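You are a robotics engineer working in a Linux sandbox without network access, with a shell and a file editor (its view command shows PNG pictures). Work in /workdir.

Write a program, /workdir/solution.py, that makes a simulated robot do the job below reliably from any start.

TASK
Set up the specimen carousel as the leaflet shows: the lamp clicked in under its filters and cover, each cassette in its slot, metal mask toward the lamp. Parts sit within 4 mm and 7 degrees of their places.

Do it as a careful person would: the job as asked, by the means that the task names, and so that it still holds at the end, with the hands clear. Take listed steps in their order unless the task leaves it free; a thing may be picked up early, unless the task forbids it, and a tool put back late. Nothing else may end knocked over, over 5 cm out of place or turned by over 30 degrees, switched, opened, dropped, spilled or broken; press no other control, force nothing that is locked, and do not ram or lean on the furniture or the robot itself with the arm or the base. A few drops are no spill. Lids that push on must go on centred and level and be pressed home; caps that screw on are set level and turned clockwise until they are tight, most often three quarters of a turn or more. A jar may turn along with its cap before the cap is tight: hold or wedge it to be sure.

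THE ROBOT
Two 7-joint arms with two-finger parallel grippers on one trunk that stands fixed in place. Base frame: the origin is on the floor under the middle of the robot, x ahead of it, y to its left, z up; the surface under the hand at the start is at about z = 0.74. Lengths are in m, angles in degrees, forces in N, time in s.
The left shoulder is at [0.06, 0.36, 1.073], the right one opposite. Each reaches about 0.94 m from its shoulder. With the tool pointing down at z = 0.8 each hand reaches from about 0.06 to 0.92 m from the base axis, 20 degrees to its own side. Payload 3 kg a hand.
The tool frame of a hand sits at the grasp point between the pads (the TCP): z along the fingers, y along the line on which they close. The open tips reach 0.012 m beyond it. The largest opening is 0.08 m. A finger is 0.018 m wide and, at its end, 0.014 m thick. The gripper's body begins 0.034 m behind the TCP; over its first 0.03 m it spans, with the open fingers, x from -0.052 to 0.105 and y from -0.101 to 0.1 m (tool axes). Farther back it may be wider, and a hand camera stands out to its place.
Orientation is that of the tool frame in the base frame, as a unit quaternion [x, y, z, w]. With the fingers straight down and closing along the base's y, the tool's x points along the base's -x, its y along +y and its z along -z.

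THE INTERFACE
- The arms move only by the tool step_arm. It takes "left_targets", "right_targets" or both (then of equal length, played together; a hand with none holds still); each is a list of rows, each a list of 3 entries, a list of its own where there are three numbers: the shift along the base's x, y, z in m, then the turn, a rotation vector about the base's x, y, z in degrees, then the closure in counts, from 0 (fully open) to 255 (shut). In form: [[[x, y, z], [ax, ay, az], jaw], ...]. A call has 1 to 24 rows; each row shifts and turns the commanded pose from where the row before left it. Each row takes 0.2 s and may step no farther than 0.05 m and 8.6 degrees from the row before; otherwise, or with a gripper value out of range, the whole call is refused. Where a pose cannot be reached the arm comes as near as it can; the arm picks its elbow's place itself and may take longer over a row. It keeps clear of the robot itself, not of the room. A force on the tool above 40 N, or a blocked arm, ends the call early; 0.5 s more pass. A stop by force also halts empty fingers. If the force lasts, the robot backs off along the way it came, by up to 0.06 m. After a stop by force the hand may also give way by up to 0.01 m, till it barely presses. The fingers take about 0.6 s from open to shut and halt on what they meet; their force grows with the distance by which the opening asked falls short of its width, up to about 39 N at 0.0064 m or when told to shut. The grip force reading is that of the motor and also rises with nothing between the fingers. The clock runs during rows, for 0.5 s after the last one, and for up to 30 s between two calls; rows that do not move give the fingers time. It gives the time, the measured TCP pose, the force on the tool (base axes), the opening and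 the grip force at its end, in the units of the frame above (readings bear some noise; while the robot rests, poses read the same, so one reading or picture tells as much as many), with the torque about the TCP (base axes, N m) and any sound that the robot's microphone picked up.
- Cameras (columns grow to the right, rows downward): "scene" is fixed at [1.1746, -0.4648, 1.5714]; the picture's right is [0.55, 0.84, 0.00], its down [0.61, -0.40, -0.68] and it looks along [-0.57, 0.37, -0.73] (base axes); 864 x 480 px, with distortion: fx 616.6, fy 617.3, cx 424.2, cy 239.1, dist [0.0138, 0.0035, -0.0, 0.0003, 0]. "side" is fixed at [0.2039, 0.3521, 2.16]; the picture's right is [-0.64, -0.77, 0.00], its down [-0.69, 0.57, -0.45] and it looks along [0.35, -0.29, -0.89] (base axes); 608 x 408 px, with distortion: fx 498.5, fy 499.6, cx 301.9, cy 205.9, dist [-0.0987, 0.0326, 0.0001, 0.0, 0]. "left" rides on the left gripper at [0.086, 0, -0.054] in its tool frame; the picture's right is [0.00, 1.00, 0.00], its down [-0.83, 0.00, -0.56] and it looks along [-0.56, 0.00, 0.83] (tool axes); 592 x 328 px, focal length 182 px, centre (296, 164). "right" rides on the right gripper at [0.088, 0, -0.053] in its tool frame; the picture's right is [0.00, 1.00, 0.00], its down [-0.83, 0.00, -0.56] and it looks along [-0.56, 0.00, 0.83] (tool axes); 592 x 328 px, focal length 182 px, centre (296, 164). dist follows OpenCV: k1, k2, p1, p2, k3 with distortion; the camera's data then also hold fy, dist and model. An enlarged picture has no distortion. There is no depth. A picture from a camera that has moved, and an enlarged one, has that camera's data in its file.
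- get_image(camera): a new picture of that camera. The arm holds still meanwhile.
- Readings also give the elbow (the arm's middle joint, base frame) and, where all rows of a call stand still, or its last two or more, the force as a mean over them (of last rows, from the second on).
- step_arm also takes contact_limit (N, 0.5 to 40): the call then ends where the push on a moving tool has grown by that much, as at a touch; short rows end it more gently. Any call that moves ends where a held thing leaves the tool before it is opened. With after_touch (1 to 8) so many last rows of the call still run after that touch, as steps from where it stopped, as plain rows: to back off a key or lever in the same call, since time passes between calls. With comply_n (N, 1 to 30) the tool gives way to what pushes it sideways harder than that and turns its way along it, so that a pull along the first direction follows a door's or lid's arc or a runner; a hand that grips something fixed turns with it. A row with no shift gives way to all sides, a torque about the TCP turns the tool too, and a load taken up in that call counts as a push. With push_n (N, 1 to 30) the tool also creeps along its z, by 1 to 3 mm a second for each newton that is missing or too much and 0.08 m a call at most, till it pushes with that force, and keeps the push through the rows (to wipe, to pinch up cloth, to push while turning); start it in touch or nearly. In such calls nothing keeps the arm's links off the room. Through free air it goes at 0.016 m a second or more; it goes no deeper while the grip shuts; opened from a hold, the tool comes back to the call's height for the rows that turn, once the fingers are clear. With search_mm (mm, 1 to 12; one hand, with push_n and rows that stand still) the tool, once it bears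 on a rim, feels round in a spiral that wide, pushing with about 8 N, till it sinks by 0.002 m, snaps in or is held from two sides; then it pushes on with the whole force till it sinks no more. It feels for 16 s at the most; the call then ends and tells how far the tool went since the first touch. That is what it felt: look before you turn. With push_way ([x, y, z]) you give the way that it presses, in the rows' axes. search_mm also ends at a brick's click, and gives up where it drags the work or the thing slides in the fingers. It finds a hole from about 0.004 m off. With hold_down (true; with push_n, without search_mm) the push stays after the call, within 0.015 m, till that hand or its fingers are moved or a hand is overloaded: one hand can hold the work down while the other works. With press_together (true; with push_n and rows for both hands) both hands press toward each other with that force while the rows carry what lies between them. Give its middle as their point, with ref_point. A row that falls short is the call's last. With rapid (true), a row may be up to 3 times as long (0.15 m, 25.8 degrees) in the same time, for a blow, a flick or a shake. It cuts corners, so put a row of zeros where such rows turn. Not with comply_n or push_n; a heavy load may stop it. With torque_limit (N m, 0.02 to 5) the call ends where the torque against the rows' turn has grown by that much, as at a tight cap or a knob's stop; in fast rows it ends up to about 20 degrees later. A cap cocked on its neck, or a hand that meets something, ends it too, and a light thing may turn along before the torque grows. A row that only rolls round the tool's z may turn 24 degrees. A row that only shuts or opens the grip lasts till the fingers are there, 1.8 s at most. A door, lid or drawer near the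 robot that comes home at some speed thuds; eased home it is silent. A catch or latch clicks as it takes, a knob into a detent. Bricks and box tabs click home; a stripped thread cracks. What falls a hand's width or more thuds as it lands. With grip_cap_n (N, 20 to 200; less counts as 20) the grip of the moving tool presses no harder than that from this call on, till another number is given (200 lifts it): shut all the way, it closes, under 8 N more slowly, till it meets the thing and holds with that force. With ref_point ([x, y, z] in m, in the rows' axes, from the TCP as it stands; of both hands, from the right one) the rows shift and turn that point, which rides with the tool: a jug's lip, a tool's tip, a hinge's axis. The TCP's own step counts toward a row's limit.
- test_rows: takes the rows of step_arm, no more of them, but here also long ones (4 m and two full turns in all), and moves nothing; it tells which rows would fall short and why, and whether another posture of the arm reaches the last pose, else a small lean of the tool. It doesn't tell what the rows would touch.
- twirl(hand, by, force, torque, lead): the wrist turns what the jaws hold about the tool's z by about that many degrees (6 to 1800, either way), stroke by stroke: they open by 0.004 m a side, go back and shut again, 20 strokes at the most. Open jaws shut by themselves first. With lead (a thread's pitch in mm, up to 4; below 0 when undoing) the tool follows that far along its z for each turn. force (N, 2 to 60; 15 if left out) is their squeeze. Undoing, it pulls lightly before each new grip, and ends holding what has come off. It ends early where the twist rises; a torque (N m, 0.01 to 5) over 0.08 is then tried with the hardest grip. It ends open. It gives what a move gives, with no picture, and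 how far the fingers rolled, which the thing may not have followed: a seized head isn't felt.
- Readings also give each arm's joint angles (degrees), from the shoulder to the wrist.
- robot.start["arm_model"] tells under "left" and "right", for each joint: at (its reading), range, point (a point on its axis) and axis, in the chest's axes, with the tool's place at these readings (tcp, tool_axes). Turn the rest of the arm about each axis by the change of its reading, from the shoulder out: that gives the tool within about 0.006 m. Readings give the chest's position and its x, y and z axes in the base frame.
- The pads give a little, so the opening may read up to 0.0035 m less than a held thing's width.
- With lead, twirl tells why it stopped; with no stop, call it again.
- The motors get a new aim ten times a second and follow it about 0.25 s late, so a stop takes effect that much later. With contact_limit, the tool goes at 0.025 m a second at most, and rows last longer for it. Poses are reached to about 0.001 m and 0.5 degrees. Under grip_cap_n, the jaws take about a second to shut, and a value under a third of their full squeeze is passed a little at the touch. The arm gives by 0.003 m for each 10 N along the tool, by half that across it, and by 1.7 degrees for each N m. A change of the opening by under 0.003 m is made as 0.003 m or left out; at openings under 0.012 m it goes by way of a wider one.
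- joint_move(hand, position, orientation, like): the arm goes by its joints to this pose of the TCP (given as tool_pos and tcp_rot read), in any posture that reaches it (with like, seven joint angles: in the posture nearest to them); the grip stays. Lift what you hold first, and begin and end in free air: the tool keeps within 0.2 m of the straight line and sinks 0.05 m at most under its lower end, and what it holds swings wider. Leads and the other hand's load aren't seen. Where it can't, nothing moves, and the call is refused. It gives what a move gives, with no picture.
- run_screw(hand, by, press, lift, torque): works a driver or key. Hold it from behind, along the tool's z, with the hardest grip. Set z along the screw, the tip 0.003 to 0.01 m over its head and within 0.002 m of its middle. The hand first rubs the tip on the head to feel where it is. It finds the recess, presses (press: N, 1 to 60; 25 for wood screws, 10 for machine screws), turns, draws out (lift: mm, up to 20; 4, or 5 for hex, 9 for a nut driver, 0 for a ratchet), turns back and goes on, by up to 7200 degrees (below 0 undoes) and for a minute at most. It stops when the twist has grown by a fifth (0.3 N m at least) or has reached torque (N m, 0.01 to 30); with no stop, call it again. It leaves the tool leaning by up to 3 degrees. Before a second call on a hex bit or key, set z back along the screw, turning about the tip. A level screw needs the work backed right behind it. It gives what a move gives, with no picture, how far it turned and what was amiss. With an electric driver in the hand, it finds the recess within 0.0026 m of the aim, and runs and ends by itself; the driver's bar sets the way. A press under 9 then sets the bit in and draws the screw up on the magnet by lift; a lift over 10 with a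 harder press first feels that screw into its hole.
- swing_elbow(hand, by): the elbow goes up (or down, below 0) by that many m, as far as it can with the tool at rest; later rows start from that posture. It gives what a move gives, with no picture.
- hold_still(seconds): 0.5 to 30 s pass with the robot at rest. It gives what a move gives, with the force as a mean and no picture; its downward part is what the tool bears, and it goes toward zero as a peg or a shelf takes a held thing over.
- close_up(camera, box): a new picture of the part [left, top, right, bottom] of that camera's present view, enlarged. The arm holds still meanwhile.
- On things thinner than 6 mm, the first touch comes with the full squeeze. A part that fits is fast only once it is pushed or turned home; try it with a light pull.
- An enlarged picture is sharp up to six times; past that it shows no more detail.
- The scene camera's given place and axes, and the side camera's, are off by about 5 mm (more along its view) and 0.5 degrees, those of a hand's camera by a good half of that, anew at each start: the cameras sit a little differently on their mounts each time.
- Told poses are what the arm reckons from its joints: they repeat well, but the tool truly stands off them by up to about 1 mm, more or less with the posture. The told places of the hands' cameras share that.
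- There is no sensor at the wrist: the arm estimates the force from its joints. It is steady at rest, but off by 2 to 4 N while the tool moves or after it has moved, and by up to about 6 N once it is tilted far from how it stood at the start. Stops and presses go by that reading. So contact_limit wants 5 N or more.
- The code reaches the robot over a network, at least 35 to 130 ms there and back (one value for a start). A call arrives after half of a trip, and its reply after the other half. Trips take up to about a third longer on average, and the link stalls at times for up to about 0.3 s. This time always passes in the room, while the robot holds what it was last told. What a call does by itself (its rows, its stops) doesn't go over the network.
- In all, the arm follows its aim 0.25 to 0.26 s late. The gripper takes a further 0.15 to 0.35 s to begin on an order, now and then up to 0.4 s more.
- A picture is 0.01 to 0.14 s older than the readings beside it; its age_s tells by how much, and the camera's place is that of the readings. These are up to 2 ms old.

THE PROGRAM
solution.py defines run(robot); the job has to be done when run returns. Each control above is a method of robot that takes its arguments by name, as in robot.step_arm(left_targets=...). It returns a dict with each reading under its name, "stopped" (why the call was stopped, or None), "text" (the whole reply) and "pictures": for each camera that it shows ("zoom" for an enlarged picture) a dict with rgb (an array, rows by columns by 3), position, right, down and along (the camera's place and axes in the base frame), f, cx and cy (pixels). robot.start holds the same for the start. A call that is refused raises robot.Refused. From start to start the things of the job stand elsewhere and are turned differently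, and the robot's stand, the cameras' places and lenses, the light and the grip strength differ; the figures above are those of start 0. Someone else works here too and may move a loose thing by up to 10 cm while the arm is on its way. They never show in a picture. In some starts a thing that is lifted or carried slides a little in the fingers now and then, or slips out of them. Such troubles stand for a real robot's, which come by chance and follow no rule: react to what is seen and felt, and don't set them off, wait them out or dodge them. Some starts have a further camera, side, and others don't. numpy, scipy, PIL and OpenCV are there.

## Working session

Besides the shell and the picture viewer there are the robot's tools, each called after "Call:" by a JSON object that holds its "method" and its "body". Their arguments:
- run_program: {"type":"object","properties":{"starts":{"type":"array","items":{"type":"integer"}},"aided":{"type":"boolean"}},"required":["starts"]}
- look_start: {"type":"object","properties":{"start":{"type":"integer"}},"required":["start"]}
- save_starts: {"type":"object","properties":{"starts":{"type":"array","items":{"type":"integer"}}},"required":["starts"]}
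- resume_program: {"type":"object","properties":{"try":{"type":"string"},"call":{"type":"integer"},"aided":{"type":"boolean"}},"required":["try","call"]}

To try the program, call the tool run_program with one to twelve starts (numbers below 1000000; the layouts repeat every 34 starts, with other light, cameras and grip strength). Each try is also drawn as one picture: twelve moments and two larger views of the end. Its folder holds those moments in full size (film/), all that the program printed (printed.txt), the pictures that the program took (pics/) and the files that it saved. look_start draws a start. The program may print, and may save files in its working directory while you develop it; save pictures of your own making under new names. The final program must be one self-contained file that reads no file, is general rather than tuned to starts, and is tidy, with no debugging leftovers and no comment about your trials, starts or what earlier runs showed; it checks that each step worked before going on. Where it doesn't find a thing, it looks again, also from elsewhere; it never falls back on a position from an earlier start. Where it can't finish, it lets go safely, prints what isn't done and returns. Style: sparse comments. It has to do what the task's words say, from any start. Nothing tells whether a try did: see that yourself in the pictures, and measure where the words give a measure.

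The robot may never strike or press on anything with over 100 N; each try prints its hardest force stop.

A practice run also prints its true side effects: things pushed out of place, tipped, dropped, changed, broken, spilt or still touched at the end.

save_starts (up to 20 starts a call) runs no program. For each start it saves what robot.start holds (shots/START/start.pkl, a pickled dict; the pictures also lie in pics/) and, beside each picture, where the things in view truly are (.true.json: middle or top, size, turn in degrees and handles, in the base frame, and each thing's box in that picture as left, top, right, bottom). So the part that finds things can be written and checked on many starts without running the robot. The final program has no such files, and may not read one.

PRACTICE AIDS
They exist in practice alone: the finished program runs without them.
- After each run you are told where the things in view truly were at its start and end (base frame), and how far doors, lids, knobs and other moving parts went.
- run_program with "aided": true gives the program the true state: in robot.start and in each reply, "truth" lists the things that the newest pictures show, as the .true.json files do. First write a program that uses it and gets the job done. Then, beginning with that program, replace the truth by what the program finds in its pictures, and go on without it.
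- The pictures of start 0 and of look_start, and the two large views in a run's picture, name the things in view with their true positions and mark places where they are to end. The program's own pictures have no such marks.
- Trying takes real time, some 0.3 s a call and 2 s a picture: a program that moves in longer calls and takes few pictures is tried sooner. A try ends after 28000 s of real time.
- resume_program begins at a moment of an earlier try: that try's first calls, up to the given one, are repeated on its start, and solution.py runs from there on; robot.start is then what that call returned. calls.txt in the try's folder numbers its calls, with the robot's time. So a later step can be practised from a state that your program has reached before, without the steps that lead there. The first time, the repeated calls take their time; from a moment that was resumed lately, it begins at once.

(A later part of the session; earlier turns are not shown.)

```bash
cd /workdir; cat src/g_job.py
```

```text
# ---------------------------------------------------------------- the job

# the leaflet: the cassettes counterclockwise from the red pointer, and the order in which they go in
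RING = ("black", "red", "green", "yellow", "purple", "orange", "blue", "pink", "teal")
ORDER = ("green", "red", "black", "orange", "purple", "yellow", "teal", "pink", "blue")
TRIES = 8


def blanket(height):
    return box((300, 1400), 1200, (0, height / MM))


class Job:
    def __init__(self, robot):
        self.arms = left, right = [Arm(robot, name) for name in ("left", "right")]
        left.other, right.other = right, left
        self.carousel = Part("carousel", carousel_shape())
        self.leaflet = Part("leaflet", leaflet_shape())
        self.rack = Part("rack", rack_shape())
        self.tower = [Part("lamp", lamp_shape(), pose(44 * MM * Z), 14, push=20),
                      Part("narrow filter", filter_shape("amber", 16.4, 95), pose(42 * MM * Z), 16),
                      Part("wide filter", filter_shape("sky", 25.5, 113), pose(34 * MM * Z), 9),
                      Part("cover", cover_shape(), pose(139 * MM * Z), 8)]
        self.cassettes = [Part(colour + " cassette", cassette_shape(colour),
                               SLOTS[RING.index(colour)] @ pose(34 * MM * Z) @ turn(Z, 180), 16) for colour in ORDER]
        self.parts = self.tower + self.cassettes
        self.things = [self.carousel, self.leaflet, self.rack] + self.parts
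        self.cloth, self.ground = join(), np.zeros((2, *GRID.shape[:2]))
        self.surveys = 0

    # ------------------------------------------------------------ getting about

    def loose(self, *but):
        held = [arm.held for arm in self.arms]
        return [part for part in self.parts if part.pose is not None and not part.seated and part not in [*held, *but]]

    def known(self, *but):
        return [thing for thing in self.things if thing.sure and thing not in but]

    def obstacles(self, *but):
        but = [arm.held for arm in self.arms] + list(but)
        return join(TABLE_TOP, *[thing.boxes for thing in self.things if thing not in but])

    def airspace(self):
        """What a hand keeps clear of on its way; it stays high until the tall things are found."""
        tall = self.carousel.sure and self.leaflet.pose is not None
        return join(self.obstacles(), blanket(TABLE + (0.04 if self.surveys and tall else 0.14 if tall else 0.28)))

    def go(self, arm, q):
        """Brings the arm to a posture, with the other arm out of the way unless that holds something."""
        if not arm.other.held:
            self.park(arm.other)
        if not self.travel(arm, q):
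            arm.shift(0.05 * Z)
            if not self.travel(arm, q):
                raise Trouble(f"no clear way for the {arm.name} arm")

    def travel(self, arm, q):
        if np.abs(q - arm.q).max() < 0.01:
            return True
        route = arm.route(q, join(self.airspace(), arm.other.boxes()))
        for posture in () if route is None else route:
            arm.swing_to(posture)
        return route is not None

    def park(self, arm):
        rest = np.r_[arm.rest[:6], np.clip(arm.q[6], -1.2, 1.2)]
        if np.abs(rest - arm.q).max() > 0.1 and not self.travel(arm, rest):
            arm.shift(0.05 * Z)
            self.travel(arm, rest)

    def withdraw(self):
        """After a mishap: opens the empty hands and draws them back from whatever they are near."""
        for arm in self.arms:
            try:
                if arm.shut and not arm.held:
                    arm.release()
                if clearance(arm.boxes(), join(self.airspace(), arm.other.boxes()))[0] < 0.015:
                    arm.line(raised(arm.tool, 0.05) if arm.held else backed(arm.tool, 0.05), touch=15)
            except Trouble as trouble:
                print(trouble)

    # ------------------------------------------------------------ looking

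    def in_the_way(self, arm):
        return join(arm.tool @ hand_boxes(arm.opening), arm.other.boxes(rigid=hand_boxes(arm.other.opening)))

    def look(self, arm, *points):
        return arm.camera.shoot(np.vstack(points), self.in_the_way(arm))

    def face(self, arm, point, towards, tilt, distance, lift=20):
        """Brings the camera to look at a point from above; whether that could be done."""
        along = heading(towards) * np.sin(np.radians(tilt)) - Z * np.cos(np.radians(tilt))
        axes = aligned(along, -heading(towards)) @ turn(Y, lift)[:3, :3]
        tool = pose(point - distance * along - axes @ arm.camera.mount[:3, 3], axes)
        postures, cost = follow(arm, [tool[None]], hand_boxes(arm.opening), self.airspace(), 0.015)
        try:
            if np.isfinite(cost[0]):
                self.go(arm, postures[0, 0])
        except Trouble as trouble:
            print(trouble)
            return False
        return np.isfinite(cost[0])

    def ring(self, arm, centre, distance=0.46):
        """Pictures of the table from four sides; from other sides each time."""
        turned = (37 * self.surveys + 45) % 90 - 45
        centre = np.r_[min(centre[0], 0.68), centre[1], TABLE + 0.01]
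        return [arm.camera.panorama(self.in_the_way(arm)) for towards in (80, 0, -90, -180)
                if self.face(arm, centre, (towards + turned) * arm.side, 24, distance)]

    def rings(self):
        return [view for arm in self.arms if not arm.held for view in self.ring(arm, (0.63, 0.23 * arm.side))]

    def set_carousel(self, at):
        self.carousel.place(pose(np.r_[at[:2, 3], TABLE]) @ turn(Z, azimuth(at[:3, 0])))
        for part in self.parts:
            if part.seated:
                part.place(self.carousel.pose @ part.seat)

    def calibrate(self, views):
        """Finds how the cameras truly sit on the hands, from near views of the carousel."""
        views = list(views)
        for arm in self.arms[::-1]:
            for towards, tilt in ((-150, 30), (-45, 40), (60, 30)):
                if self.face(arm, self.carousel.middle, towards * arm.side, tilt, 0.25):
                    views.append(self.look(arm, self.carousel.middle + CUBE * (0.08, 0.08, 0.01)))
        self.set_carousel(Fit(self.carousel.shape, self.carousel.pose, views, join(), UPRIGHT,
                              reaches=(7, 5, 4, 3, 2, 1.2, 0.8), cameras=[arm.camera for arm in self.arms]).pose)

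    def begin(self):
        for arm in self.arms:
            arm.shift(Z * max(0, TABLE + 0.34 - arm.tool[2, 3]))
        views = []
        for self.surveys in range(3):
            views += self.rings()
            for arm in self.arms:
                arm.camera.balance([view for view in views if view.camera is arm.camera])
            self.seek([self.carousel, self.leaflet], views)
            if self.carousel.sure and self.leaflet.sure:
                break
        self.surveys = 0
        if self.carousel.sure:
            self.calibrate(views)
            self.take_stock(views)

    def seek(self, things, views):
        """Searches the views for those of the things whose place isn't known; the clearest are settled first."""
        for count, good in ((8000, certain), (24000, certain), (24000, likely), (8000, possible)):
            for thing in things:
                if thing is self.rack:
                    self.seek_rack(views, count)
                elif not thing.sure and (good is not possible or thing in self.parts):
                    fit = self.likeliest(thing, views, count, thing.ghosts if good is possible else ())
                    if fit and good(fit):
                        (self.set_carousel if thing is self.carousel else thing.place)(fit.pose)

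    def likeliest(self, thing, views, count, ghosts):
        best = None
        for shape in thing.shape.guises:
            hints = join([] if thing.pose is None else thing.pose)
            if thing in self.cassettes and shape.upright and self.rack.sure:
                hints = join(hints, self.rack.pose @ RACK_STANDS)
            if not best or best.merit < 0.2:
                fit = Finder(shape, views, self.known()).anywhere(AREA, count, ghosts, hints)
                best = max(filter(None, (best, fit)), key=lambda fit: fit.merit, default=None)
        return best

    def seek_rack(self, views, count):
        """The rack is the blue tray among the cassettes."""
        middles = [part.middle for part in self.loose() if part in self.cassettes]
        if middles and not self.rack.sure:
            middle = np.median(middles, 0) if self.rack.pose is None else self.rack.middle
            fit = Finder(self.rack.shape, views, self.known()).anywhere(around(middle, 0.2), count)
            if fit and fit.quality > 0.25:
                self.rack.place(fit.pose)

    def recheck(self, thing, views):
        """Follows a thing that may have shifted, if the views show it."""
        fit = Finder(thing.looks, views, self.known(thing)).near(thing.pose)
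        if not borne_out(fit):
            thing.sure = thing.sure and fit.count < 120 * len(views) ** 0.5
        elif len(views) > 1 or thing.off(fit.pose, 2 * MM if thing is self.rack else 3 * MM, 4):
            thing.place(fit.pose)

    def take_stock(self, views):
        colours = table_colours(views)
        self.ground = np.where(np.isnan(colours), self.ground, colours)
        self.cloth = cloth_boxes(self.ground[0])
        for thing in self.loose() + [self.rack]:
            if thing.sure:
                self.recheck(thing, views)
        held = [arm.held for arm in self.arms]
        order = [self.carousel] + self.cassettes[:-1] + self.tower + self.cassettes[-1:] + [self.rack]
        self.seek([thing for thing in order if thing not in held], views)
        self.surveys += 1

    def look_for(self, thing):
        """Looks round where a thing was last, then over the whole table."""
        free = [arm for arm in self.arms if not arm.held]
        if thing.last_seen is not None:
            arm = max(free, key=lambda arm: arm.side * thing.last_seen[1])
            self.take_stock(self.ring(arm, thing.last_seen, 0.38))
        if not thing.sure:
            self.take_stock(self.rings())
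        if not thing.sure:
            raise Trouble(f"the {thing.name} wasn't found")

    def sight(self, part, views):
        """Measures a part where it lies."""
        finder = Finder(part.looks, views, self.known(part))
        fit = finder.along(finder.near(part.pose), NEARBY)
        if not borne_out(fit) or fit.latest < 0.4 * fit.quality:
            part.sure = False
            part.ghosts.append(part.pose)
            raise Trouble(f"the {part.name} isn't where it was")
        part.place(fit.pose)

    def sight_load(self, arm, *views):
        """Measures how the hand holds its part, from its own view or the given ones; whether that could be done."""
        part = arm.held
        views = views or [self.look(arm, apply(part.pose, part.shape.corners))]
        fit = Finder(part.shape, views, self.known(part)).in_hand(arm.tool @ arm.taken, arm.tool)
        seen = fit.quality > (0.08 if part is self.tower[-1] else 0.2)  # the fingers hide most of the cover
        if seen:
            part.place(pose(fit.slips.get(views[0], 0 * Z)) @ fit.pose)
            arm.grip = inverse(arm.tool) @ part.pose
            if len(views) > 1 or part.off(arm.tool @ arm.taken, 3 * MM, 3):
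                arm.taken = arm.grip
        return seen

    def confirm_load(self, arm, *views):
        if not self.sight_load(arm, *views):
            arm.check(arm.pause())
            arm.held.sure = False
            raise Trouble(f"the {arm.held.name} can't be made out in the {arm.name} hand")

    def sight_carousel(self, arm, view):
        """The carousel's pose as this view has it."""
        known = self.known(self.carousel, *[part for part in self.parts if part.seated])
        finder = Finder(self.carousel.shape, [view], self.known(self.carousel))
        fit = finder.best([self.carousel.pose], LEVEL)
        if fit.quality < 0.3:
            wide = arm.camera.panorama(self.in_the_way(arm))
            fit = Finder(self.carousel.shape, [wide], known).anywhere(around(self.carousel.middle, 0.22))
            self.carousel.sure = False
            if fit and likely(fit):
                self.set_carousel(fit.pose)
            raise Trouble("the carousel isn't where it was")
        self.set_carousel(fit.pose)
        return fit.pose

    # ------------------------------------------------------------ picking up

    def seating_grips(self, arm, part):
        found = part.shape.grips[part.shape.grips["seats"]]
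        found["cost"] += seat_tracks(arm, part, found["tool"], self.carousel.pose @ part.seat, self.obstacles(part))[2]
        return found

    def laying_grips(self, part):
        found = part.shape.grips
        found = found[angle((part.shape.laid[:, None] @ found["tool"])[..., :3, 2], -Z).min(0) < 35]
        return found[found["cost"] < found["cost"].min() + 1.2]

    def plan_pick(self, part, ends, fixed):
        """The best way to pick a part up, so that it gets into one of the arms' end grips:
        the cost, the arm, the grip, the room beside each finger and the postures; or None."""
        found, rooms = approachable(part, fixed, self.cloth)
        best = np.argsort(found["cost"] - 10 * found["seats"])[:250]
        found, rooms = found[best], rooms[best]
        plans = []
        for arm in self.arms if len(found) else ():
            own, others = ends[arm], ends[arm.other]
            others = others[np.argsort(others["cost"])[:12]]
            same = np.abs(found["tool"][:, None] - own["tool"]).max((2, 3)) < 1e-6
            direct = np.where(same, own["cost"], np.inf).min(1)
            passed = HANDOVER + (crowding(found["tool"], others["tool"], found["width"].max()) + others["cost"]).min(1)
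            cost = found["cost"] + np.minimum(DETOUR, np.minimum(direct, passed))
            tools = part.pose @ found["tool"]
            far = size(tools[:, :3, 3] - 0.207 * tools[:, :3, 2] - arm.chain.points[1]) > 0.85
            some = np.argsort(cost + 100 * far)[:80]
            postures, strain = follow(arm, [tools[some], backed(tools[some])], join(), fixed, 5 * MM)
            cost = cost[some] + strain + travel(arm, postures[:, -1])
            k = cost.argmin()
            plans.append((cost[k], arm, found[some[k]], rooms[some[k]], postures[k]))
        return min((plan for plan in plans if np.isfinite(plan[0])), key=lambda plan: plan[0], default=None)

    def blocker(self, part, ends, waiting):
        """A loose part that lies on this one or keeps the hands from it; or None."""
        others = self.loose(part, *waiting)
        on_top = [other for other in others if covers(other, part)]
        if on_top:
            return max(on_top, key=lambda other: other.middle[2])
        plan = self.plan_pick(part, ends, self.obstacles(part))
        if plan and plan[0] < 7:
            return None
        free = self.plan_pick(part, ends, self.obstacles(part, *others))
< truncated lines 298-346 >
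... 8):
            raise Trouble(f"the {part.name} has shifted")
        tool = part.pose @ grip["tool"]
        arm.line(backed(tool, 0.024))
        if arm.line(tool, step=0.004, touch=7)["stopped"]:
            arm.line(backed(arm.tool, 0.7 * MM))
        if (tool - arm.tool)[:3, 3] @ tool[:3, 2] > grip["spare"] + 0.5 * MM or not arm.grasp(grip["width"]):
            part.misses.append(tool)
            part.sure = len(part.misses) % 3 > 0
            raise Trouble(f"the fingers missed the {part.name}")
        arm.hold(part)

    def lift_out(self, arm):
        part, lay = arm.held, arm.held.pose
        if not part.stands:
            rise, slide = way_out(arm, join(self.obstacles(), self.cloth))
            if slide.any():
                arm.shift(rise, step=0.005)
                arm.shift(slide, step=0.005, touch=10)
        arm.shift(0.025 * (part.pose[:3, 2] if part.stands else Z), step=0.006)
        arm.shift(0.045 * Z, step=0.015)
        if self.by_cloth(lay @ part.shape.boxes, 0.012):
            self.untangle(arm, lay)
        self.sight_load(arm)

    def by_cloth(self, boxes, gap):
        return clearance(raised(boxes, 0.015)[None], self.cloth, 0.05)[0] < gap

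    def trails_cloth(self, arm):
        """Whether the other hand, looking from the side, sees cloth hang from the held part."""
        below = apply(arm.held.pose, arm.held.shape.corners)
        below[:, 2] = below[:, 2].min() - 0.025
        towards = azimuth(below[0] - (0.45, -0.15 * arm.side, 0))
        if not any(self.face(arm.other, below.mean(0), towards + by, 75, distance, 34)
                   for distance in (0.45, 0.6) for by in (0, 25, -25)):
            return False
        view = self.look(arm.other, below.mean(0) + CUBE * (0.1, 0.1, 0.05))
        across = below.mean(0) + np.arange(-0.08, 0.08, MM)[:, None] * view.pose[:3, 0]
        return (MATCH[PAINT["teal"], colour_codes(view.colours(view.project(across)[None]))] > 0.5).sum() > 8

    def untangle(self, arm, lay):
        """Cloth can catch on a part that lay in it. It is shaken off over its own place, the caught end down."""
        part, low, before = arm.held, None, arm.tool
        heap = np.average(self.cloth[:, :3, 3], 0, self.cloth[:, 1, 1])
        near, far = sorted([0 * Z, part.shape.height * Z], key=lambda end: size(apply(lay, end) - heap))
        arm.shift(0.08 * Z)
        for stroke in (0.148, 0.148, 0.22, 0.22, 0.22, 0.29, 0.29):
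            if not self.trails_cloth(arm):
                break
            if low is None:
                end, way = apply(part.pose, near), unit(part.pose[:3, :3] @ (near - far))
                spot = apply(lay, near) + 0.045 * unit(heap - apply(lay, near))
                spot[2] = TABLE + 0.08
                tools = pose(spot) @ turn(unit(np.cross(Z, way)), np.arange(45, -1, -15)) @ pose(-end) @ arm.tool
                _, cost = follow(arm, [tools, raised(tools, 0.15)], join(), self.obstacles(), MM)
                low = tools[np.isfinite(cost).argmax()] if np.isfinite(cost).any() else before
                for other in self.loose():
                    other.sure = other.sure and not self.by_cloth(other.boxes, 0.03)
            arm.line(low)
            arm.shake(stroke)
            arm.line(raised(low, 0.1))

    # ------------------------------------------------------------ passing on and putting down

    def hand_over(self, giver, takes):
        """Passes the held part to the other hand; whether there was a way."""
        plan = meeting(giver, takes, self.airspace())
        if not plan:
            return False
        (grip, gives, gets), part, taker = plan, giver.held, giver.other
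        self.go(giver, gives[0])
        taker.set_jaws(grip["width"] + 16 * MM)
        self.go(taker, gets[-1])
        for distance in (BACK, 0.03):
            tool = part.pose @ grip["tool"]
            if distance < BACK:
                taker.line(backed(tool, distance))
            corners = apply(part.pose, part.shape.corners)
            self.confirm_load(giver, self.look(taker, corners), self.look(giver, corners))
            if differ(tool, part.pose @ grip["tool"], 0.012, 12):
                raise Trouble(f"the {part.name} has shifted in the {giver.name} hand")
        tool = part.pose @ grip["tool"]
        taker.line(backed(tool, 0.016))
        taker.line(tool, step=0.004, touch=7)
        for short in (0, 2 * MM, 3.5 * MM):
            if short:
                taker.line(backed(tool, short))
            if apart(backed(tool, short), taker.tool)[0] < 3 * MM and taker.grasp(grip["width"]):
                break
            taker.set_jaws(grip["width"] + 16 * MM)
        else:
            taker.line(backed(taker.tool))
            part.sure = False
            raise Trouble(f"the {taker.name} hand missed the {part.name}")
        giver.release(6 * MM)
        part.pose = backed(taker.tool, -short) @ inverse(grip["tool"])
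        taker.hold(part)
        giver.line(backed(giver.tool), step=0.02)
        corners = apply(part.pose, part.shape.corners)
        self.sight_load(taker, self.look(taker, corners), self.look(giver, corners))
        return True

    def free_spots(self):
        """Bare places on the table, those in both arms' reach first."""
        spots = GRID[11:56:3, 20:-20:3].reshape(-1, 3)
        taken = np.vstack([GRID[self.ground[1] <= 0.5]] + [part.middle for part in self.loose()])
        spots = spots[size(spots[:, None, :2] - taken[:, :2]).min(1) > 0.075]
        room = clearance(pose(spots)[:, None] @ drum(75, (2, 150)), self.obstacles()[1:], 0.05)
        order = np.argsort(size((spots - (0.42, 0, TABLE)) * (1.3, 1, 0)) - 2 * room)
        return spots[order][room[order] > 0][:60]

    def put_down(self, arm):
        """Puts the held part on a free place; whether there was one."""
        plan = resting_track(arm, self.free_spots(), join(self.obstacles(), self.seats(self.parts)))
        if not plan:
            return False
        (tool, postures), part, grip = plan, arm.held, arm.grip
        self.go(arm, postures[-1])
        if part.sure and self.sight_load(arm) and not differ(grip, arm.grip, 5 * MM, 6):
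            arm.line(raised(tool, 0.02))
        if not arm.line(raised(tool, 0.004), step=0.004, touch=6)["stopped"]:
            arm.line(raised(tool, -0.008), step=0.002, touch=6)
        arm.release()
        part.place(part.pose)
        arm.line(backed(arm.tool, 0.02), step=0.01)
        arm.shift(0.06 * Z)
        self.sight(part, [self.look(arm, apply(part.pose, part.shape.corners))])
        return True

    # ------------------------------------------------------------ seating

    def line_up(self, arm, turned):
        """The tool's pose that puts the held part on its seat, from one picture of both."""
        part = arm.held
        place = self.carousel.pose @ part.seat
        view = self.look(arm, apply(part.pose, part.shape.corners), apply(place, CUBE * (0.03, 0.03, 0)),
                         self.carousel.middle + CUBE * (0.04, 0.04, 0))
        self.confirm_load(arm, view)
        goal = self.sight_carousel(arm, view) @ part.seat @ turned @ inverse(arm.grip)
        if size((goal - arm.tool)[:2, 3]) > 0.02 or apart(goal, arm.tool)[1] > 8:
            raise Trouble(f"the {part.name} has shifted in the hand")
        return goal

    def seat(self, arm):
        """Sets the held part in its place; whether the arm reaches it with this grip."""
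        part = arm.held
        (turned,), (postures,), (cost,) = seat_tracks(arm, part, inverse(arm.grip)[None],
                                                      self.carousel.pose @ part.seat, self.obstacles())
        if not np.isfinite(cost) or angle(arm.grip[:3, 2], -Z) > 40:
            return False
        self.go(arm, postures[-1])
        goal = self.line_up(arm, turned)
        hover = (arm.tool - goal)[2, 3]
        arm.line(raised(goal, hover))
        try:
            arm.line(raised(goal, part.mouth + 7 * MM), step=0.005, touch=9)
            for height in (5, 4):
                goal = self.line_up(arm, turned)
                arm.line(raised(goal, part.mouth + height * MM), touch=9)
            self.press_home(arm, goal)
        except Trouble:
            if arm.held:
                arm.shift(Z * (hover - (arm.tool - goal)[2, 3]), step=0.01)
            raise
        self.leave(arm, turned)
        return True

    def leave(self, arm, turned):
        """Lets go of a part on its seat, and sets it upright again if it comes to lean."""
        part, found = arm.held, arm.held.shape.grips
        grip = found[np.abs(found["tool"] @ arm.grip - np.eye(4)).sum((1, 2)).argmin()]
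        for again in (True, True, False):
            place = self.carousel.pose @ part.seat
            goal = place @ turned @ inverse(arm.grip)
            if size((goal - arm.tool)[:2, 3]) > 0.7 * MM and part in self.cassettes:
                arm.line(raised(goal, (arm.tool - goal)[2, 3]), step=0.002, touch=8)
            arm.release()
            arm.line(backed(arm.tool, 0.02), step=0.007)
            arm.shift(0.04 * Z)
            view = self.inspect(arm, part)
            if not (again and part in self.cassettes and part.sure and part.off(place, 2.7 * MM, 3.5)
                    and not part.off(place, 5 * MM, 7)):
                break
            self.close_on(arm, part, grip, [view])
        if not part.sure or not self.settle(part):
            self.look_for(part)
            if not self.settle(part):
                part.sure = True
                raise Trouble(f"the {part.name} doesn't sit right")

    def press_home(self, arm, goal):
        part = arm.held

        def to_go():
            return (arm.tool - goal)[2, 3]

        def press(force):
            return arm.line(raised(goal, -(4 + 0.7 * force) * MM), step=0.002, touch=force)["text"]

        sounds = press(part.push)
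        if to_go() > 0.4 * part.mouth:
            part.misses.append(goal)
            if len(part.misses) % 2:
                raise Trouble(f"the {part.name} didn't go in")
            reply = arm.pause(4, push_n=part.push + 3, search_mm=4, push_way=[0, 0, -1])
            arm.check(reply)
            sounds += reply["text"]
        if to_go() > 0.4 * part.mouth:
            raise Trouble(f"the {part.name} didn't go home")
        if part is self.tower[0] and "heard" not in sounds and "heard" not in press(32):
            raise Trouble(f"the {part.name} didn't click in")

    def inspect(self, arm, part):
        """Measures how a part stands on its seat; gives the view."""
        place = self.carousel.pose @ part.seat
        view = self.look(arm, apply(place, part.shape.corners), self.carousel.middle + CUBE * (0.05, 0.05, 0))
        part.place(place)
        part.place(self.sight_carousel(arm, view) @ part.seat)
        fit = Finder(part.looks, [view], self.known(part)).near(part.pose)
        part.place(fit.pose)
        part.sure = fit.quality > 0.2
        return view

    def settle(self, part):
        """Counts a part as seated if it was seen in its place."""
        place = self.carousel.pose @ part.seat
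        part.seated = part.sure = not part.off(place, 3.8 * MM, 6)
        if part.seated:
            part.place(place)
        return part.seated

    # ------------------------------------------------------------ the whole

    def move(self, part, waiting=()):
        """Brings a part to its seat, or aside if other parts are waiting for it to be out of their way."""
        if not self.carousel.sure:
            self.look_for(self.carousel)
        laying = self.laying_grips(part)
        ends = {arm: laying if waiting else self.seating_grips(arm, part) for arm in self.arms}
        if not any(arm.held is part for arm in self.arms):
            if not part.sure:
                self.look_for(part)
            self.pick(part, ends, list(waiting))
        for _ in range(4):
            arm, = [arm for arm in self.arms if arm.held is part]
            if not waiting and self.seat(arm):
                return
            if not waiting and self.hand_over(arm, ends[arm.other]):
                continue
            if self.put_down(arm):
                return
            if not self.hand_over(arm, laying):
                break
        raise Trouble(f"no way on with the {part.name}")

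    def let_go(self, keep=None):
        """Puts down what the hands hold."""
        for arm in self.arms:
            if arm.held and not (arm.held is keep and keep.sure):
                self.move(arm.held, [self.carousel])

    def seats(self, parts):
        return join(*[self.carousel.pose @ part.seat @ part.shape.boxes for part in parts])

    def make_room(self):
        """Puts aside the parts that would be hard to get at by their turn, when the carousel has filled."""
        for part in self.loose():
            if part.sure and size(part.middle - self.carousel.middle) < 0.23:
                bare = self.obstacles(*self.loose())
                now, then = [approachable(part, fixed, self.cloth)[0]["cost"].min(initial=20)
                             for fixed in (bare, join(bare, self.seats(self.parts[:self.parts.index(part)])))]
                if then > max(now + 1, 3):
                    self.move(part, [self.carousel])

    def install(self, part):
        for arm in self.arms:
            arm.chain.shunned.clear()
        for attempt in range(TRIES):
            if part.seated:
                return
            try:
                self.let_go(keep=part)
                if attempt < 3 and not any(arm.held for arm in self.arms):
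                    self.make_room()
                self.move(part)
            except Trouble as trouble:
                print(trouble)
                self.withdraw()

    def work(self):
        self.begin()
        for _ in range(2):
            for part in self.parts:
                below = self.tower[:self.tower.index(part)] if part in self.tower else []
                if self.carousel.pose is not None and all(other.seated for other in below):
                    self.install(part)

    def set_free(self, arm):
        """Empties a hand, if need be by lowering its load right where it is, and takes it out of the way."""
        if arm.held:
            arm.shift(Z * (TABLE - arm.tool[2, 3]), step=0.005, touch=6)
            arm.release()
            arm.line(backed(arm.tool), touch=15)
        self.park(arm)

    def finish(self):
        for step in (self.let_go, self.let_go, *[lambda arm=arm: self.set_free(arm) for arm in self.arms]):
            try:
                step()
            except Trouble as trouble:
                print(trouble)
                self.withdraw()
        missing = [part.name for part in self.parts if not part.seated]
        print("Not done: " + ", ".join(missing) if missing else "The carousel is set up.")


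def run(robot):
    job = Job(robot)
    try:
        job.work()
    except Trouble as trouble:
        print(trouble)
    job.finish()
```

```bash
cd /workdir; sed -n 296,348p src/g_job.py; cat src/f_plan.py; cat dev.py
```

```text
            return None
        free = self.plan_pick(part, ends, self.obstacles(part, *others))
        if not free or plan and plan[0] < free[0] + 4:
            return None
        tool = part.pose @ free[2]["tool"]
        hand = join(tool, backed(tool, 0.03), backed(tool))[:, None] @ hand_boxes(free[2]["width"] + 2 * free[3])
        return min(others, key=lambda other: clearance(hand, other.boxes).min())

    def pick(self, part, ends, waiting):
        """Picks a part up, having put aside what is in the way; gives the arm that holds it."""
        views, doubted = [], []
        for _ in range(20):
            blocker = self.blocker(part, ends, waiting)
            if blocker:
                self.move(blocker, waiting + [part])
                views = []
                continue
            plan = self.plan_pick(part, ends, self.obstacles(part))
            if not plan:
                part.sure = False
                raise Trouble(f"no hand gets at the {part.name}")
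            _, arm, grip, room, postures = plan
            gap, tilt = apart(backed(part.pose @ grip["tool"]), arm.tool)
            arm.set_jaws(grip["width"] + 2 * room)
            if views and views[-1].camera is arm.camera and gap < 0.03 and tilt < 20:
                break
            self.go(arm, postures[-1])
            wide = self.look(arm, part.middle + CUBE * (0.11, 0.11, 0.01))
            views = [self.look(arm, apply(part.pose, part.shape.corners), part.middle + CUBE * 0.03)]
            self.sight(part, views)
            neighbours = [other for other in self.loose(part) + [self.rack] if other.sure
                          and size((other.middle - part.middle)[:2]) < 0.06 + other.shape.radius]
            for other in neighbours:
                self.recheck(other, [wide])
            if not all(other.sure or other in doubted for other in neighbours):
                doubted += neighbours
                self.take_stock(self.ring(arm, part.middle, 0.38))
                views = []
        else:
            raise Trouble(f"the {part.name} doesn't come free")
        self.close_on(arm, part, grip, views)
        self.lift_out(arm)
        return arm

    def close_on(self, arm, part, grip, views):
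        if differ(backed(part.pose @ grip["tool"]), arm.tool, 4 * MM, 3):
            arm.line(backed(part.pose @ grip["tool"]))
        arm.line(backed(part.pose @ grip["tool"], 0.03), touch=10, must=True)
        before = part.pose
        self.sight(part, views[-1:] + [self.look(arm, apply(part.pose, part.shape.corners))])
        if part.off(before, 6 * MM, 8):
            raise Trouble(f"the {part.name} has shifted")
        tool = part.pose @ grip["tool"]
# ---------------------------------------------------------------- planning

BACK = 0.08
ROOMS = {6 * MM: 0, 3.5 * MM: 0.6, 1.8 * MM: 1.8}
HANDOVER, DETOUR = 1.5, 7
GRID = np.stack(np.meshgrid(np.arange(0.25, 1, 0.01), np.arange(-0.65, 0.655, 0.01), TABLE, indexing="ij"), -1)[:, :, 0]


def backed(tools, distance=BACK):
    return tools @ pose(-distance * Z)


def raised(poses, height):
    return pose(height * Z) @ poses


def follow(arm, stages, rigid, fixed, needed):
    """The postures through stages of tool poses, and each track's cost: infinite if out of reach or blocked."""
    postures, cost = [None], np.zeros(len(stages[0]))
    for tools in stages:
        q, reached = arm.chain.solve(tools, postures[-1])
        free = clearance(arm.boxes(q, rigid), fixed) > needed
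        cost = np.maximum(cost, np.where(reached & free, arm.chain.strain(q), np.inf))
        postures.append(q)
    return np.stack(postures[1:], 1), cost


def travel(arm, q):
    return 0.25 * np.abs(q - arm.q).max(-1)


def crowding(tools, others, width):
    """The cost of two hands on one part, for each pair of a tool pose and one of the others."""
    hand = hand_boxes(width + 12 * MM)
    room = np.array([np.minimum(clearance(tools[:, None] @ hand, other @ PALM),
                                3 * clearance(tools[:, None] @ hand, other @ fingers(width)))
                     for other in others]).reshape(len(others), len(tools)).T
    return np.where(room > 12 * MM, 2 * (1 - room / 0.03), np.inf)


def approachable(part, fixed, cloth):
    """The grips by which a hand gets at a part where it lies, with their costs and the room beside each finger."""
    found = part.shape.grips
    tilt = angle((part.pose @ found["tool"])[:, :3, 2], -Z)
    found, tilt = found[tilt < 48], tilt[tilt < 48]
    tools = part.pose @ found["tool"]

    def room_for(poses, boxes):
        return clearance(poses[:, None] @ boxes, fixed, 5 * MM) / MM

    hand = hand_boxes(found["width"].max(initial=0) + 8 * MM)
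    way = np.minimum.reduce([room_for(tools, PALM)] + [room_for(poses, hand) for poses in (
        backed(tools, 0.03), backed(tools), raised(tools, 0.03), raised(tools, 0.07))])
    costs = np.full((len(ROOMS), len(found)), np.inf)
    for width, (k, (room, cost)) in itertools.product(np.unique(found["width"]), enumerate(ROOMS.items())):
        some = (found["width"] == width) & (way > 0) & (costs.min(0) > cost + 0.3)
        swept = fingers(width + 2 * room, room)
        tight = room_for(tools[some], swept)
        loose = np.minimum(way[some], room_for(backed(tools[some], 3 * MM), swept))
        costs[k, some] = np.where((tight > -2.5) & (loose > -1.5),
                                  cost + np.maximum(0, 0.5 - tight) + 3 * (1 - loose / 5) ** 2, np.inf)
    found["cost"] += costs.min(0) + (tilt / 40) ** 2
    for missed in part.misses:
        found["cost"] += 3 * np.exp(-size((tools - missed)[:, :3, 3] / 0.012) ** 2)
    found["cost"] += (5 - clearance(tools[:, None] @ hand, cloth, 5 * MM) / MM) / 4
    free = np.isfinite(found["cost"])
    return found[free], np.array(list(ROOMS))[costs.argmin(0)][free]


def way_out(arm, fixed):
    """The shift that brings a part that was just taken hold of out from under things, so that it can be lifted."""
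    part = arm.held
    ways = heading(azimuth(part.pose[:3, 2]) + np.arange(0, 360, 45))
    slides = np.concatenate([0 * ways[:1]] + [ways * d * MM for d in (12, 24, 36, 50)])
    rises, slides = np.repeat([3, 8, 14, 20], len(slides))[:, None] * MM * Z, np.tile(slides, (4, 1))
    path = np.stack([rises + share * slides for share in (0, 0.33, 0.67, 1)]
                    + [rises + slides + up * MM * Z for up in (4, 9, 15, 22, 30, 40)], 1)
    load = join(part.boxes, arm.tool @ hand_boxes(arm.opening))
    room = clearance(pose(path.reshape(-1, 1, 3)) @ load, fixed, MM).reshape(len(path), -1) / MM
    best = (np.maximum(0, 0.5 - room).sum(1) + 60 * size(slides) + 100 * size(rises)).argmin()
    return rises[best], slides[best]


def covers(other, part):
    """Whether the other thing would be lifted along with the part."""
    lifted = raised(part.pose, np.array([[4], [8], [14], [22], [35], [50]]) * MM)[:, None] @ part.shape.boxes
    return clearance(lifted, other.boxes).min() < -2.5 * MM and other.middle[2] > part.middle[2] - 8 * MM


def seat_tracks(arm, part, holds, place, fixed):
    """For each way to hold a part: how it is best turned at its place, the postures from there up, and the cost."""
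    turns = part.shape.turns
    tools = join(place @ turns @ holds[:, None])
    heights = np.arange(0.045, 0.2, 0.005)
    clear = clearance(raised(place, heights[:, None])[:, None] @ part.shape.boxes, fixed) > 0.022
    width = part.shape.grips["width"][0]
    postures, cost = follow(arm, [tools, raised(tools, heights[clear.argmax()])], hand_boxes(width + 9 * MM), fixed, MM)
    if not part.shape.is_round:
        cost += 3 * (tools[:, :3, 0] @ place[:3, 0] > 0)
    cost = (cost + 0.3 * travel(arm, postures[:, -1])).reshape(len(holds), len(turns))
    best = cost.argmin(1)
    return turns[best], postures[np.arange(len(holds)) * len(turns) + best], cost.min(1)


def meeting(giver, takes, fixed):
    """Where the other hand can take a held part by one of these grips: the grip and both arms' postures; or None."""
    taker, held = giver.other, inverse(giver.grip)
    costs = takes["cost"] + crowding(held[None], takes["tool"], giver.width)[0]
    x, y, z, swing, tilt = np.array(list(itertools.product(
        (0.36, 0.42, 0.48), (-0.12, 0, 0.12), (0.88, 0.93, 1, 1.07), range(-60, 61, 30), (-25, 0, 25)))).T
    odd = (np.abs(x - 0.42) + np.abs(y)) * 4 + (z - 0.88) * 8 + (swing / 60) ** 2 + (tilt / 35) ** 2
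    spots = pose(np.c_[x, y, z]) @ turn(Z, swing - 90 * giver.side) @ turn(Y, tilt)
    load = join(hand_boxes(giver.width), giver.grip @ giver.held.shape.boxes)
    for k in [k for k in np.argsort(costs)[:6] if np.isfinite(costs[k])]:
        take = takes["tool"][k]
        up = 0.01 * held[:3, 0] - held[:3, 2] - take[:3, 2]
        between = pose((held + take)[:3, 3] / 2, aligned(up, held[:3, 2] - take[:3, 2]))
        for some in np.split(np.argsort(odd), [100]):
            at = spots[some] @ inverse(between)
            gives, cost = follow(giver, [at @ held, backed(at @ held)], load, fixed, 0.02)
            gets, more = follow(taker, [at @ take, backed(at @ take)], hand_boxes(FULL_OPENING), fixed, 0.02)
            cost += more + odd[some] + travel(giver, gives[:, 0]) + travel(taker, gets[:, 1])
            for n in np.argsort(cost)[:8]:
                limbs = [arm.chain.limbs(q[n, :1]) for arm, q in ((giver, gives), (taker, gets))]
                if np.isfinite(cost[n]) and clearance(limbs[0], limbs[1][0])[0] > 0.01:
                    return takes[k], gives[n], gets[n]
    return None


def resting_track(arm, spots, fixed):
    """Where a held part can be put down: the tool's pose there and the postures from there up; or None."""
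    shape = arm.held.shape
    tools = join(turn(Z, np.arange(0, 360, 30))[:, None] @ shape.laid @ inverse(arm.grip))
    tools = tools[angle(tools[:, :3, 2], -Z) < 50]
    hand = hand_boxes(arm.width + 9 * MM)
    for some in np.array_split(spots, len(spots) // 6 + 1):
        at = join(pose(some)[:, None] @ tools)
        if not len(at):
            break
        at = raised(at, np.maximum(0, TABLE - apply(at, apply(hand[:6], CUBE).reshape(-1, 3))[..., 2].min(1))[:, None])
        postures, cost = follow(arm, [raised(at, 4 * MM), raised(at, BACK)], hand, fixed, 3 * MM)
        cost += travel(arm, postures[:, -1])
        if np.isfinite(cost.min()):
            return at[cost.argmin()], postures[cost.argmin()]
    return None


def table_colours(views):
    """For each point of the grid: the shares of teal and of grey, or NaN where no view shows it."""
    points = GRID.reshape(-1, 3)
    found, seen = np.zeros((2, len(points))), np.zeros(len(points))
    for view in views:
        pixels = view.project(points)
        shown = view.holds(pixels) & (angle(view.eye - points, Z) < 55)
        u, v = np.int32(pixels[shown] * view.shrink).T
        shown[shown] = ~view.cover(view.blockers)[v, u]
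        found += MATCH[[[PAINT["teal"]], [PAINT["metal"]]], colour_codes(view.colours(pixels[None]))] * shown
        seen += shown
    return (found / np.where(seen, seen, np.nan)).reshape(2, *GRID.shape[:2])


def cloth_boxes(teal):
    strips = []
    for row, covered in zip(GRID / MM, cv2.morphologyEx(np.uint8(teal > 0.4), cv2.MORPH_OPEN, np.ones((5, 5)))):
        for first, after in np.flatnonzero(np.diff(np.r_[0, covered, 0])).reshape(-1, 2):
            strips.append(pose(row[0] * (MM, 0, MM)) @ box(5, (row[first, 1] - 5, row[after - 1, 1] + 5), (14, 40)))
    return join(*strips)
# dev wrapper: logs and saves views; the program itself never sees the truth
import sys,os,time,pickle,functools,traceback
os.environ.setdefault('OMP_NUM_THREADS','1'); os.environ.setdefault('OPENBLAS_NUM_THREADS','1')
sys.path.insert(0,'/workdir')
import lib
from lib import *
np.set_printoptions(precision=1,suppress=True,linewidth=200)
class S: t=0; truth=[]; job=None; n=0; fit=None; depth=0; f=None
def log(*a): print('%6.1f'%S.t,*a,file=S.f,flush=True)
class Spy:
    def __init__(s,r): s.r=r; s.start=r.start; s.Refused=r.Refused; s.calls=0
    def __getattr__(s,k):
        def f(**a):
            try: r=getattr(s.r,k)(**a)
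            except s.Refused as e:
                log('   REFUSED',k,str(e)[:50],a.get('hand'),np.array(a.get('position',0))*100,np.array(a.get('like',0)),'from',[np.degrees(x.q) for x in S.job.arms]); raise
            s.calls+=1; S.t=r.get('time',S.t); S.calls=s.calls
            if r.get('truth'): S.truth=r['truth']
            heard=[l for l in r['text'].split('\n') if 'heard' in l or 'search' in l]
            if r['stopped'] or heard: log('   #%d'%s.calls,k,(r['stopped'] or '')[:90],heard,[np.array(r.get(n+'_ft_force',0)) for n in('left','right') if n+'_targets' in a])
            return r
        return f
def err(part,P):
    key={'lamp':'xenon','cover':'cover','narrow filter':'narrow','wide filter':'wide'}.get(part.name,part.name.split()[-1])
    m=apply(P,part.shape.middle); c=[t for t in S.truth if key in t['name']]
    if not c: return ''
    t=min(c,key=lambda t:size(m-t['centre'])); s='err %s tilt %.1f/%d'%((m-t['centre'])*1e3,angle(P[:3,2],Z),t['tilt'])
    if key=='cassette': s+=' yaw %.1f'%((azimuth(P[:3,1])-t['yaw']+90)%180-90)
    return s
def save(tag,part,views,known,start):
    S.n+=1
    pickle.dump(dict(tag=tag,name=part.name,pose=part.pose,start=start,known=[(k.name,k.pose) for k in known],truth=S.truth,tools={a.name:a.tool for a in S.job.arms},
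      views=[dict(png=cv2.imencode('.png',v.rgb)[1],told=v.told,f=v.f,centre=v.centre,cam=v.camera.name,offset=v.camera.offset,gain=v.camera.gain,blockers=v.blockers,shrink=v.shrink) for v in views]),open('rec/%03d_%s_%s.pkl'%(S.n,tag,part.name.split()[0]),'wb'))
    return S.n
b0=Finder.best
def best(s,*a,**k):
    r=b0(s,*a,**k); S.fit=r; S.views=s.views; return r
Finder.best=best
def fq(): return 's%.2f q%.2f/%.2f n%d'%(S.fit.score,S.fit.quality,S.fit.latest,S.fit.count) if S.fit else 'none'
def wrap(name,after):
    f0=getattr(Job,name)
    def f(j,*a,**k):
        part=next((x for x in a if isinstance(x,Part)),None) or next((x.held for x in a if isinstance(x,Arm)),None); start=part.pose if part else None; r=None
        try: r=f0(j,*a,**k); return r
        finally:
            try: after(j,part,start,a,r)
            except Exception: log(traceback.format_exc(limit=-1))
    setattr(Job,name,f)
def seen(tag):
    def after(j,part,start,a,r):
        if part.pose is None: return
        d=apart(start,part.pose,part.shape.middle)
        if tag=='recheck' and d[0]<0.003 and part.sure: return
        n=save(tag,part,S.views,j.known(part),start)
        log(' ',n,tag,part.name.split()[0],fq(),'moved %.1f %.1f'%(d[0]*1e3,d[1]),err(part,part.pose),'' if part.sure else 'UNSURE')
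    return after
for n in('sight','sight_load','inspect','recheck'): wrap(n,seen(n))
def stock(j,*a):
    log('stock',' | '.join('%s %s'%(p.name.split()[0],'?' if not p.sure else '') for p in j.parts+[j.rack,j.leaflet,j.carousel] if not p.sure),'cloth',len(j.cloth))
    if j.surveys==1:
        s=int(os.getcwd().split('start')[-1]); pickle.dump(({p.name:p.pose for p in j.parts+[j.rack,j.leaflet,j.carousel]},j.cloth,j.ground),open('/workdir/data/%d.world'%(s%34),'wb'))
        log('cams',[(untwist(x.camera.offset)*([1e3]*3+[57]*3),x.camera.gain*100) for x in j.arms])
    save('stock',j.carousel,a[2][0],j.known(),None)
wrap('take_stock',stock)
def lined(j,part,start,a,r):
    if r is not None: log('    line_up',(r-a[0].tool)[:3,3]*1e3,'%.1f deg'%apart(r,a[0].tool)[1],'carousel',fq(),(S.fit.pose[2,3]-TABLE).round(4))
wrap('line_up',lined)
wrap('press_home',lambda j,p,s,a,r:log('    pressed, to go',(a[0].tool-a[1])[:3,3]*1e3))
wrap('hand_over',lambda j,p,s,a,r:log('  hand_over',r))
wrap('put_down',lambda j,p,s,a,r:log('  put_down',r))
def trail(j,p,s,a,r):
    log('    trails_cloth',r)
    if S.view is not None: cv2.imwrite('rec/trail%d_%s.png'%(S.calls,r),S.view.rgb[...,::-1])
wrap('trails_cloth',trail)
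l0=Job.look
def look(j,*a): S.view=l0(j,*a); return S.view
Job.look=look
c0=Job.close_on
def close_on(j,arm,part,grip,views):
    G=grip['tool']; log('  close_on #%d'%S.calls,arm.name,part.name,'cost %.1f w %.0f open %.0f'%(grip['cost'],grip['width']*1e3,arm.opening*1e3),'tip',apply(G,TIP*Z)*1e3,'z',G[:3,2]*10); return c0(j,arm,part,grip,views)
Job.close_on=close_on
m0=Job.move
def move(j,part,waiting=()):
    log('MOVE #%d'%S.calls,part.name,[w.name for w in waiting]); keep(j)
    return m0(j,part,waiting)
def keep(j):
    st=dict(things={p.name:(p.pose,p.sure,p.seated,p.last_seen,p.misses,p.ghosts) for p in j.things},cloth=j.cloth,ground=j.ground,surveys=j.surveys,
        arms=[(a.jaw,a.shut,a.held and a.held.name,a.grip,a.width,a.camera.offset,a.camera.gain) for a in j.arms])
    if not os.path.exists('rec/state%d'%S.calls): pickle.dump(st,open('rec/state%d'%S.calls,'wb'))
Job.move=move
def restore(j,st):
    for p in j.things: p.pose,p.sure,p.seated,p.last_seen,p.misses,p.ghosts=st['things'][p.name]
    j.cloth,j.ground,j.surveys=st['cloth'],st.get('ground',j.ground),st['surveys']
    for a,x in zip(j.arms,st['arms']):
        a.jaw,a.shut,h,a.grip,a.width,a.camera.offset,a.camera.gain=x; a.taken=a.grip; a.held=next((p for p in j.parts if p.name==h),None)
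g0=Arm.grasp
def grasp(a,w): r=g0(a,w); log('    grasp',a.name,'%.1f/%.1f'%(a.opening*1e3,w*1e3),r); return r
Arm.grasp=grasp
w0=lib.way_out
def way_out(a,f):
    r=w0(a,f)
    if r[1].any(): log('    way_out',r[0]*1e3,r[1]*1e3)
    return r
lib.way_out=way_out
class Enough(Exception): pass
def say(*a):
    log('!!',*a); S.troubles.append('%.0f %s'%(S.t,str(a[0])[4:52]))
    if S.cap and (len(S.troubles)>=S.cap or S.t>S.t0+1500): S.cap=0; raise Enough
lib.print=say
def verdict(robot):
    T={}
    for c in('scene','side'):
        try: robot.get_image(camera=c)
        except robot.Refused: continue
        if len(S.truth)>len(T): T=S.truth
    if not T: return ''
    c=[t for t in T if 'carousel' in t['name']][0]; C=np.array(c['centre']); cas=[t for t in T if 'cassette' in t['name']]; o=[]; worst=[0,0]
    rows=[(col,C+SLOT_RADIUS*MM*heading(c['yaw']-70+40*k)-1.5*MM*heading(c['yaw']-90)+61*MM*Z,c['yaw']-160+40*k,cas[k:k+1] if len(cas)==9 else cas) for k,col in enumerate(RING)]
    rows+=[(n,C-1.5*MM*heading(c['yaw']-90)+z*MM*Z,None,[t for t in T if n in t['name']]) for n,z in(('xenon',61),('narrow',60.5),('wide',61.5),('cover',124))]
    for n,p,yaw,cand in rows:
        if not cand: o.append(n+' unseen'); continue
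        t=min(cand,key=lambda t:size(p-t['centre'])); e=size(p-t['centre'])*1e3; a=max(t.get('tilt',0),0 if yaw is None else abs((t['yaw']-yaw+180)%360-180))
        if e>3 or a>4.5: o.append('%s %.1fmm %ddeg'%(n,e,a))
    return 'OFF: '+', '.join(o) if o else 'ALL IN PLACE'
def run(robot,upto=None,state=None,cap=9,job=None):
    os.makedirs('rec',exist_ok=True); S.f=open('log.txt','w'); S.calls=0; t0=time.time(); robot=Spy(robot); S.troubles=[]; S.cap=cap; S.t0=S.t=robot.start.get('time',0)
    if state:
        import re; first=pickle.load(open('/workdir/runs/%s/rec/start'%state[0],'rb')); robot.start={**first,**{k:v for k,v in robot.start.items() if k not in('pictures','arm_model')}}
    pickle.dump({k:v for k,v in robot.start.items()},open('rec/start','wb'))
    j=S.job=Job(robot)
    if state: restore(j,pickle.load(open('/workdir/runs/%s/rec/state%d'%state,'rb'))); j.begin=lambda:None
    if upto:
        i0=Job.install
        Job.install=lambda j,p:i0(j,p) if j.parts.index(p) in upto else None
    try: job(j,robot) if job else j.work()
    except (Trouble,Enough) as t: log('STOP',repr(t))
    except Exception: log(traceback.format_exc()); print('CRASH',traceback.format_exc(limit=-1)[-200:])
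    if job: return
    S.cap=0; j.finish(); v=verdict(robot); log(v)
    print('sim %.0f real %.0f cpu %.0f troubles %d'%(S.t,time.time()-t0,time.process_time(),len(S.troubles)-1),v[:150])
```

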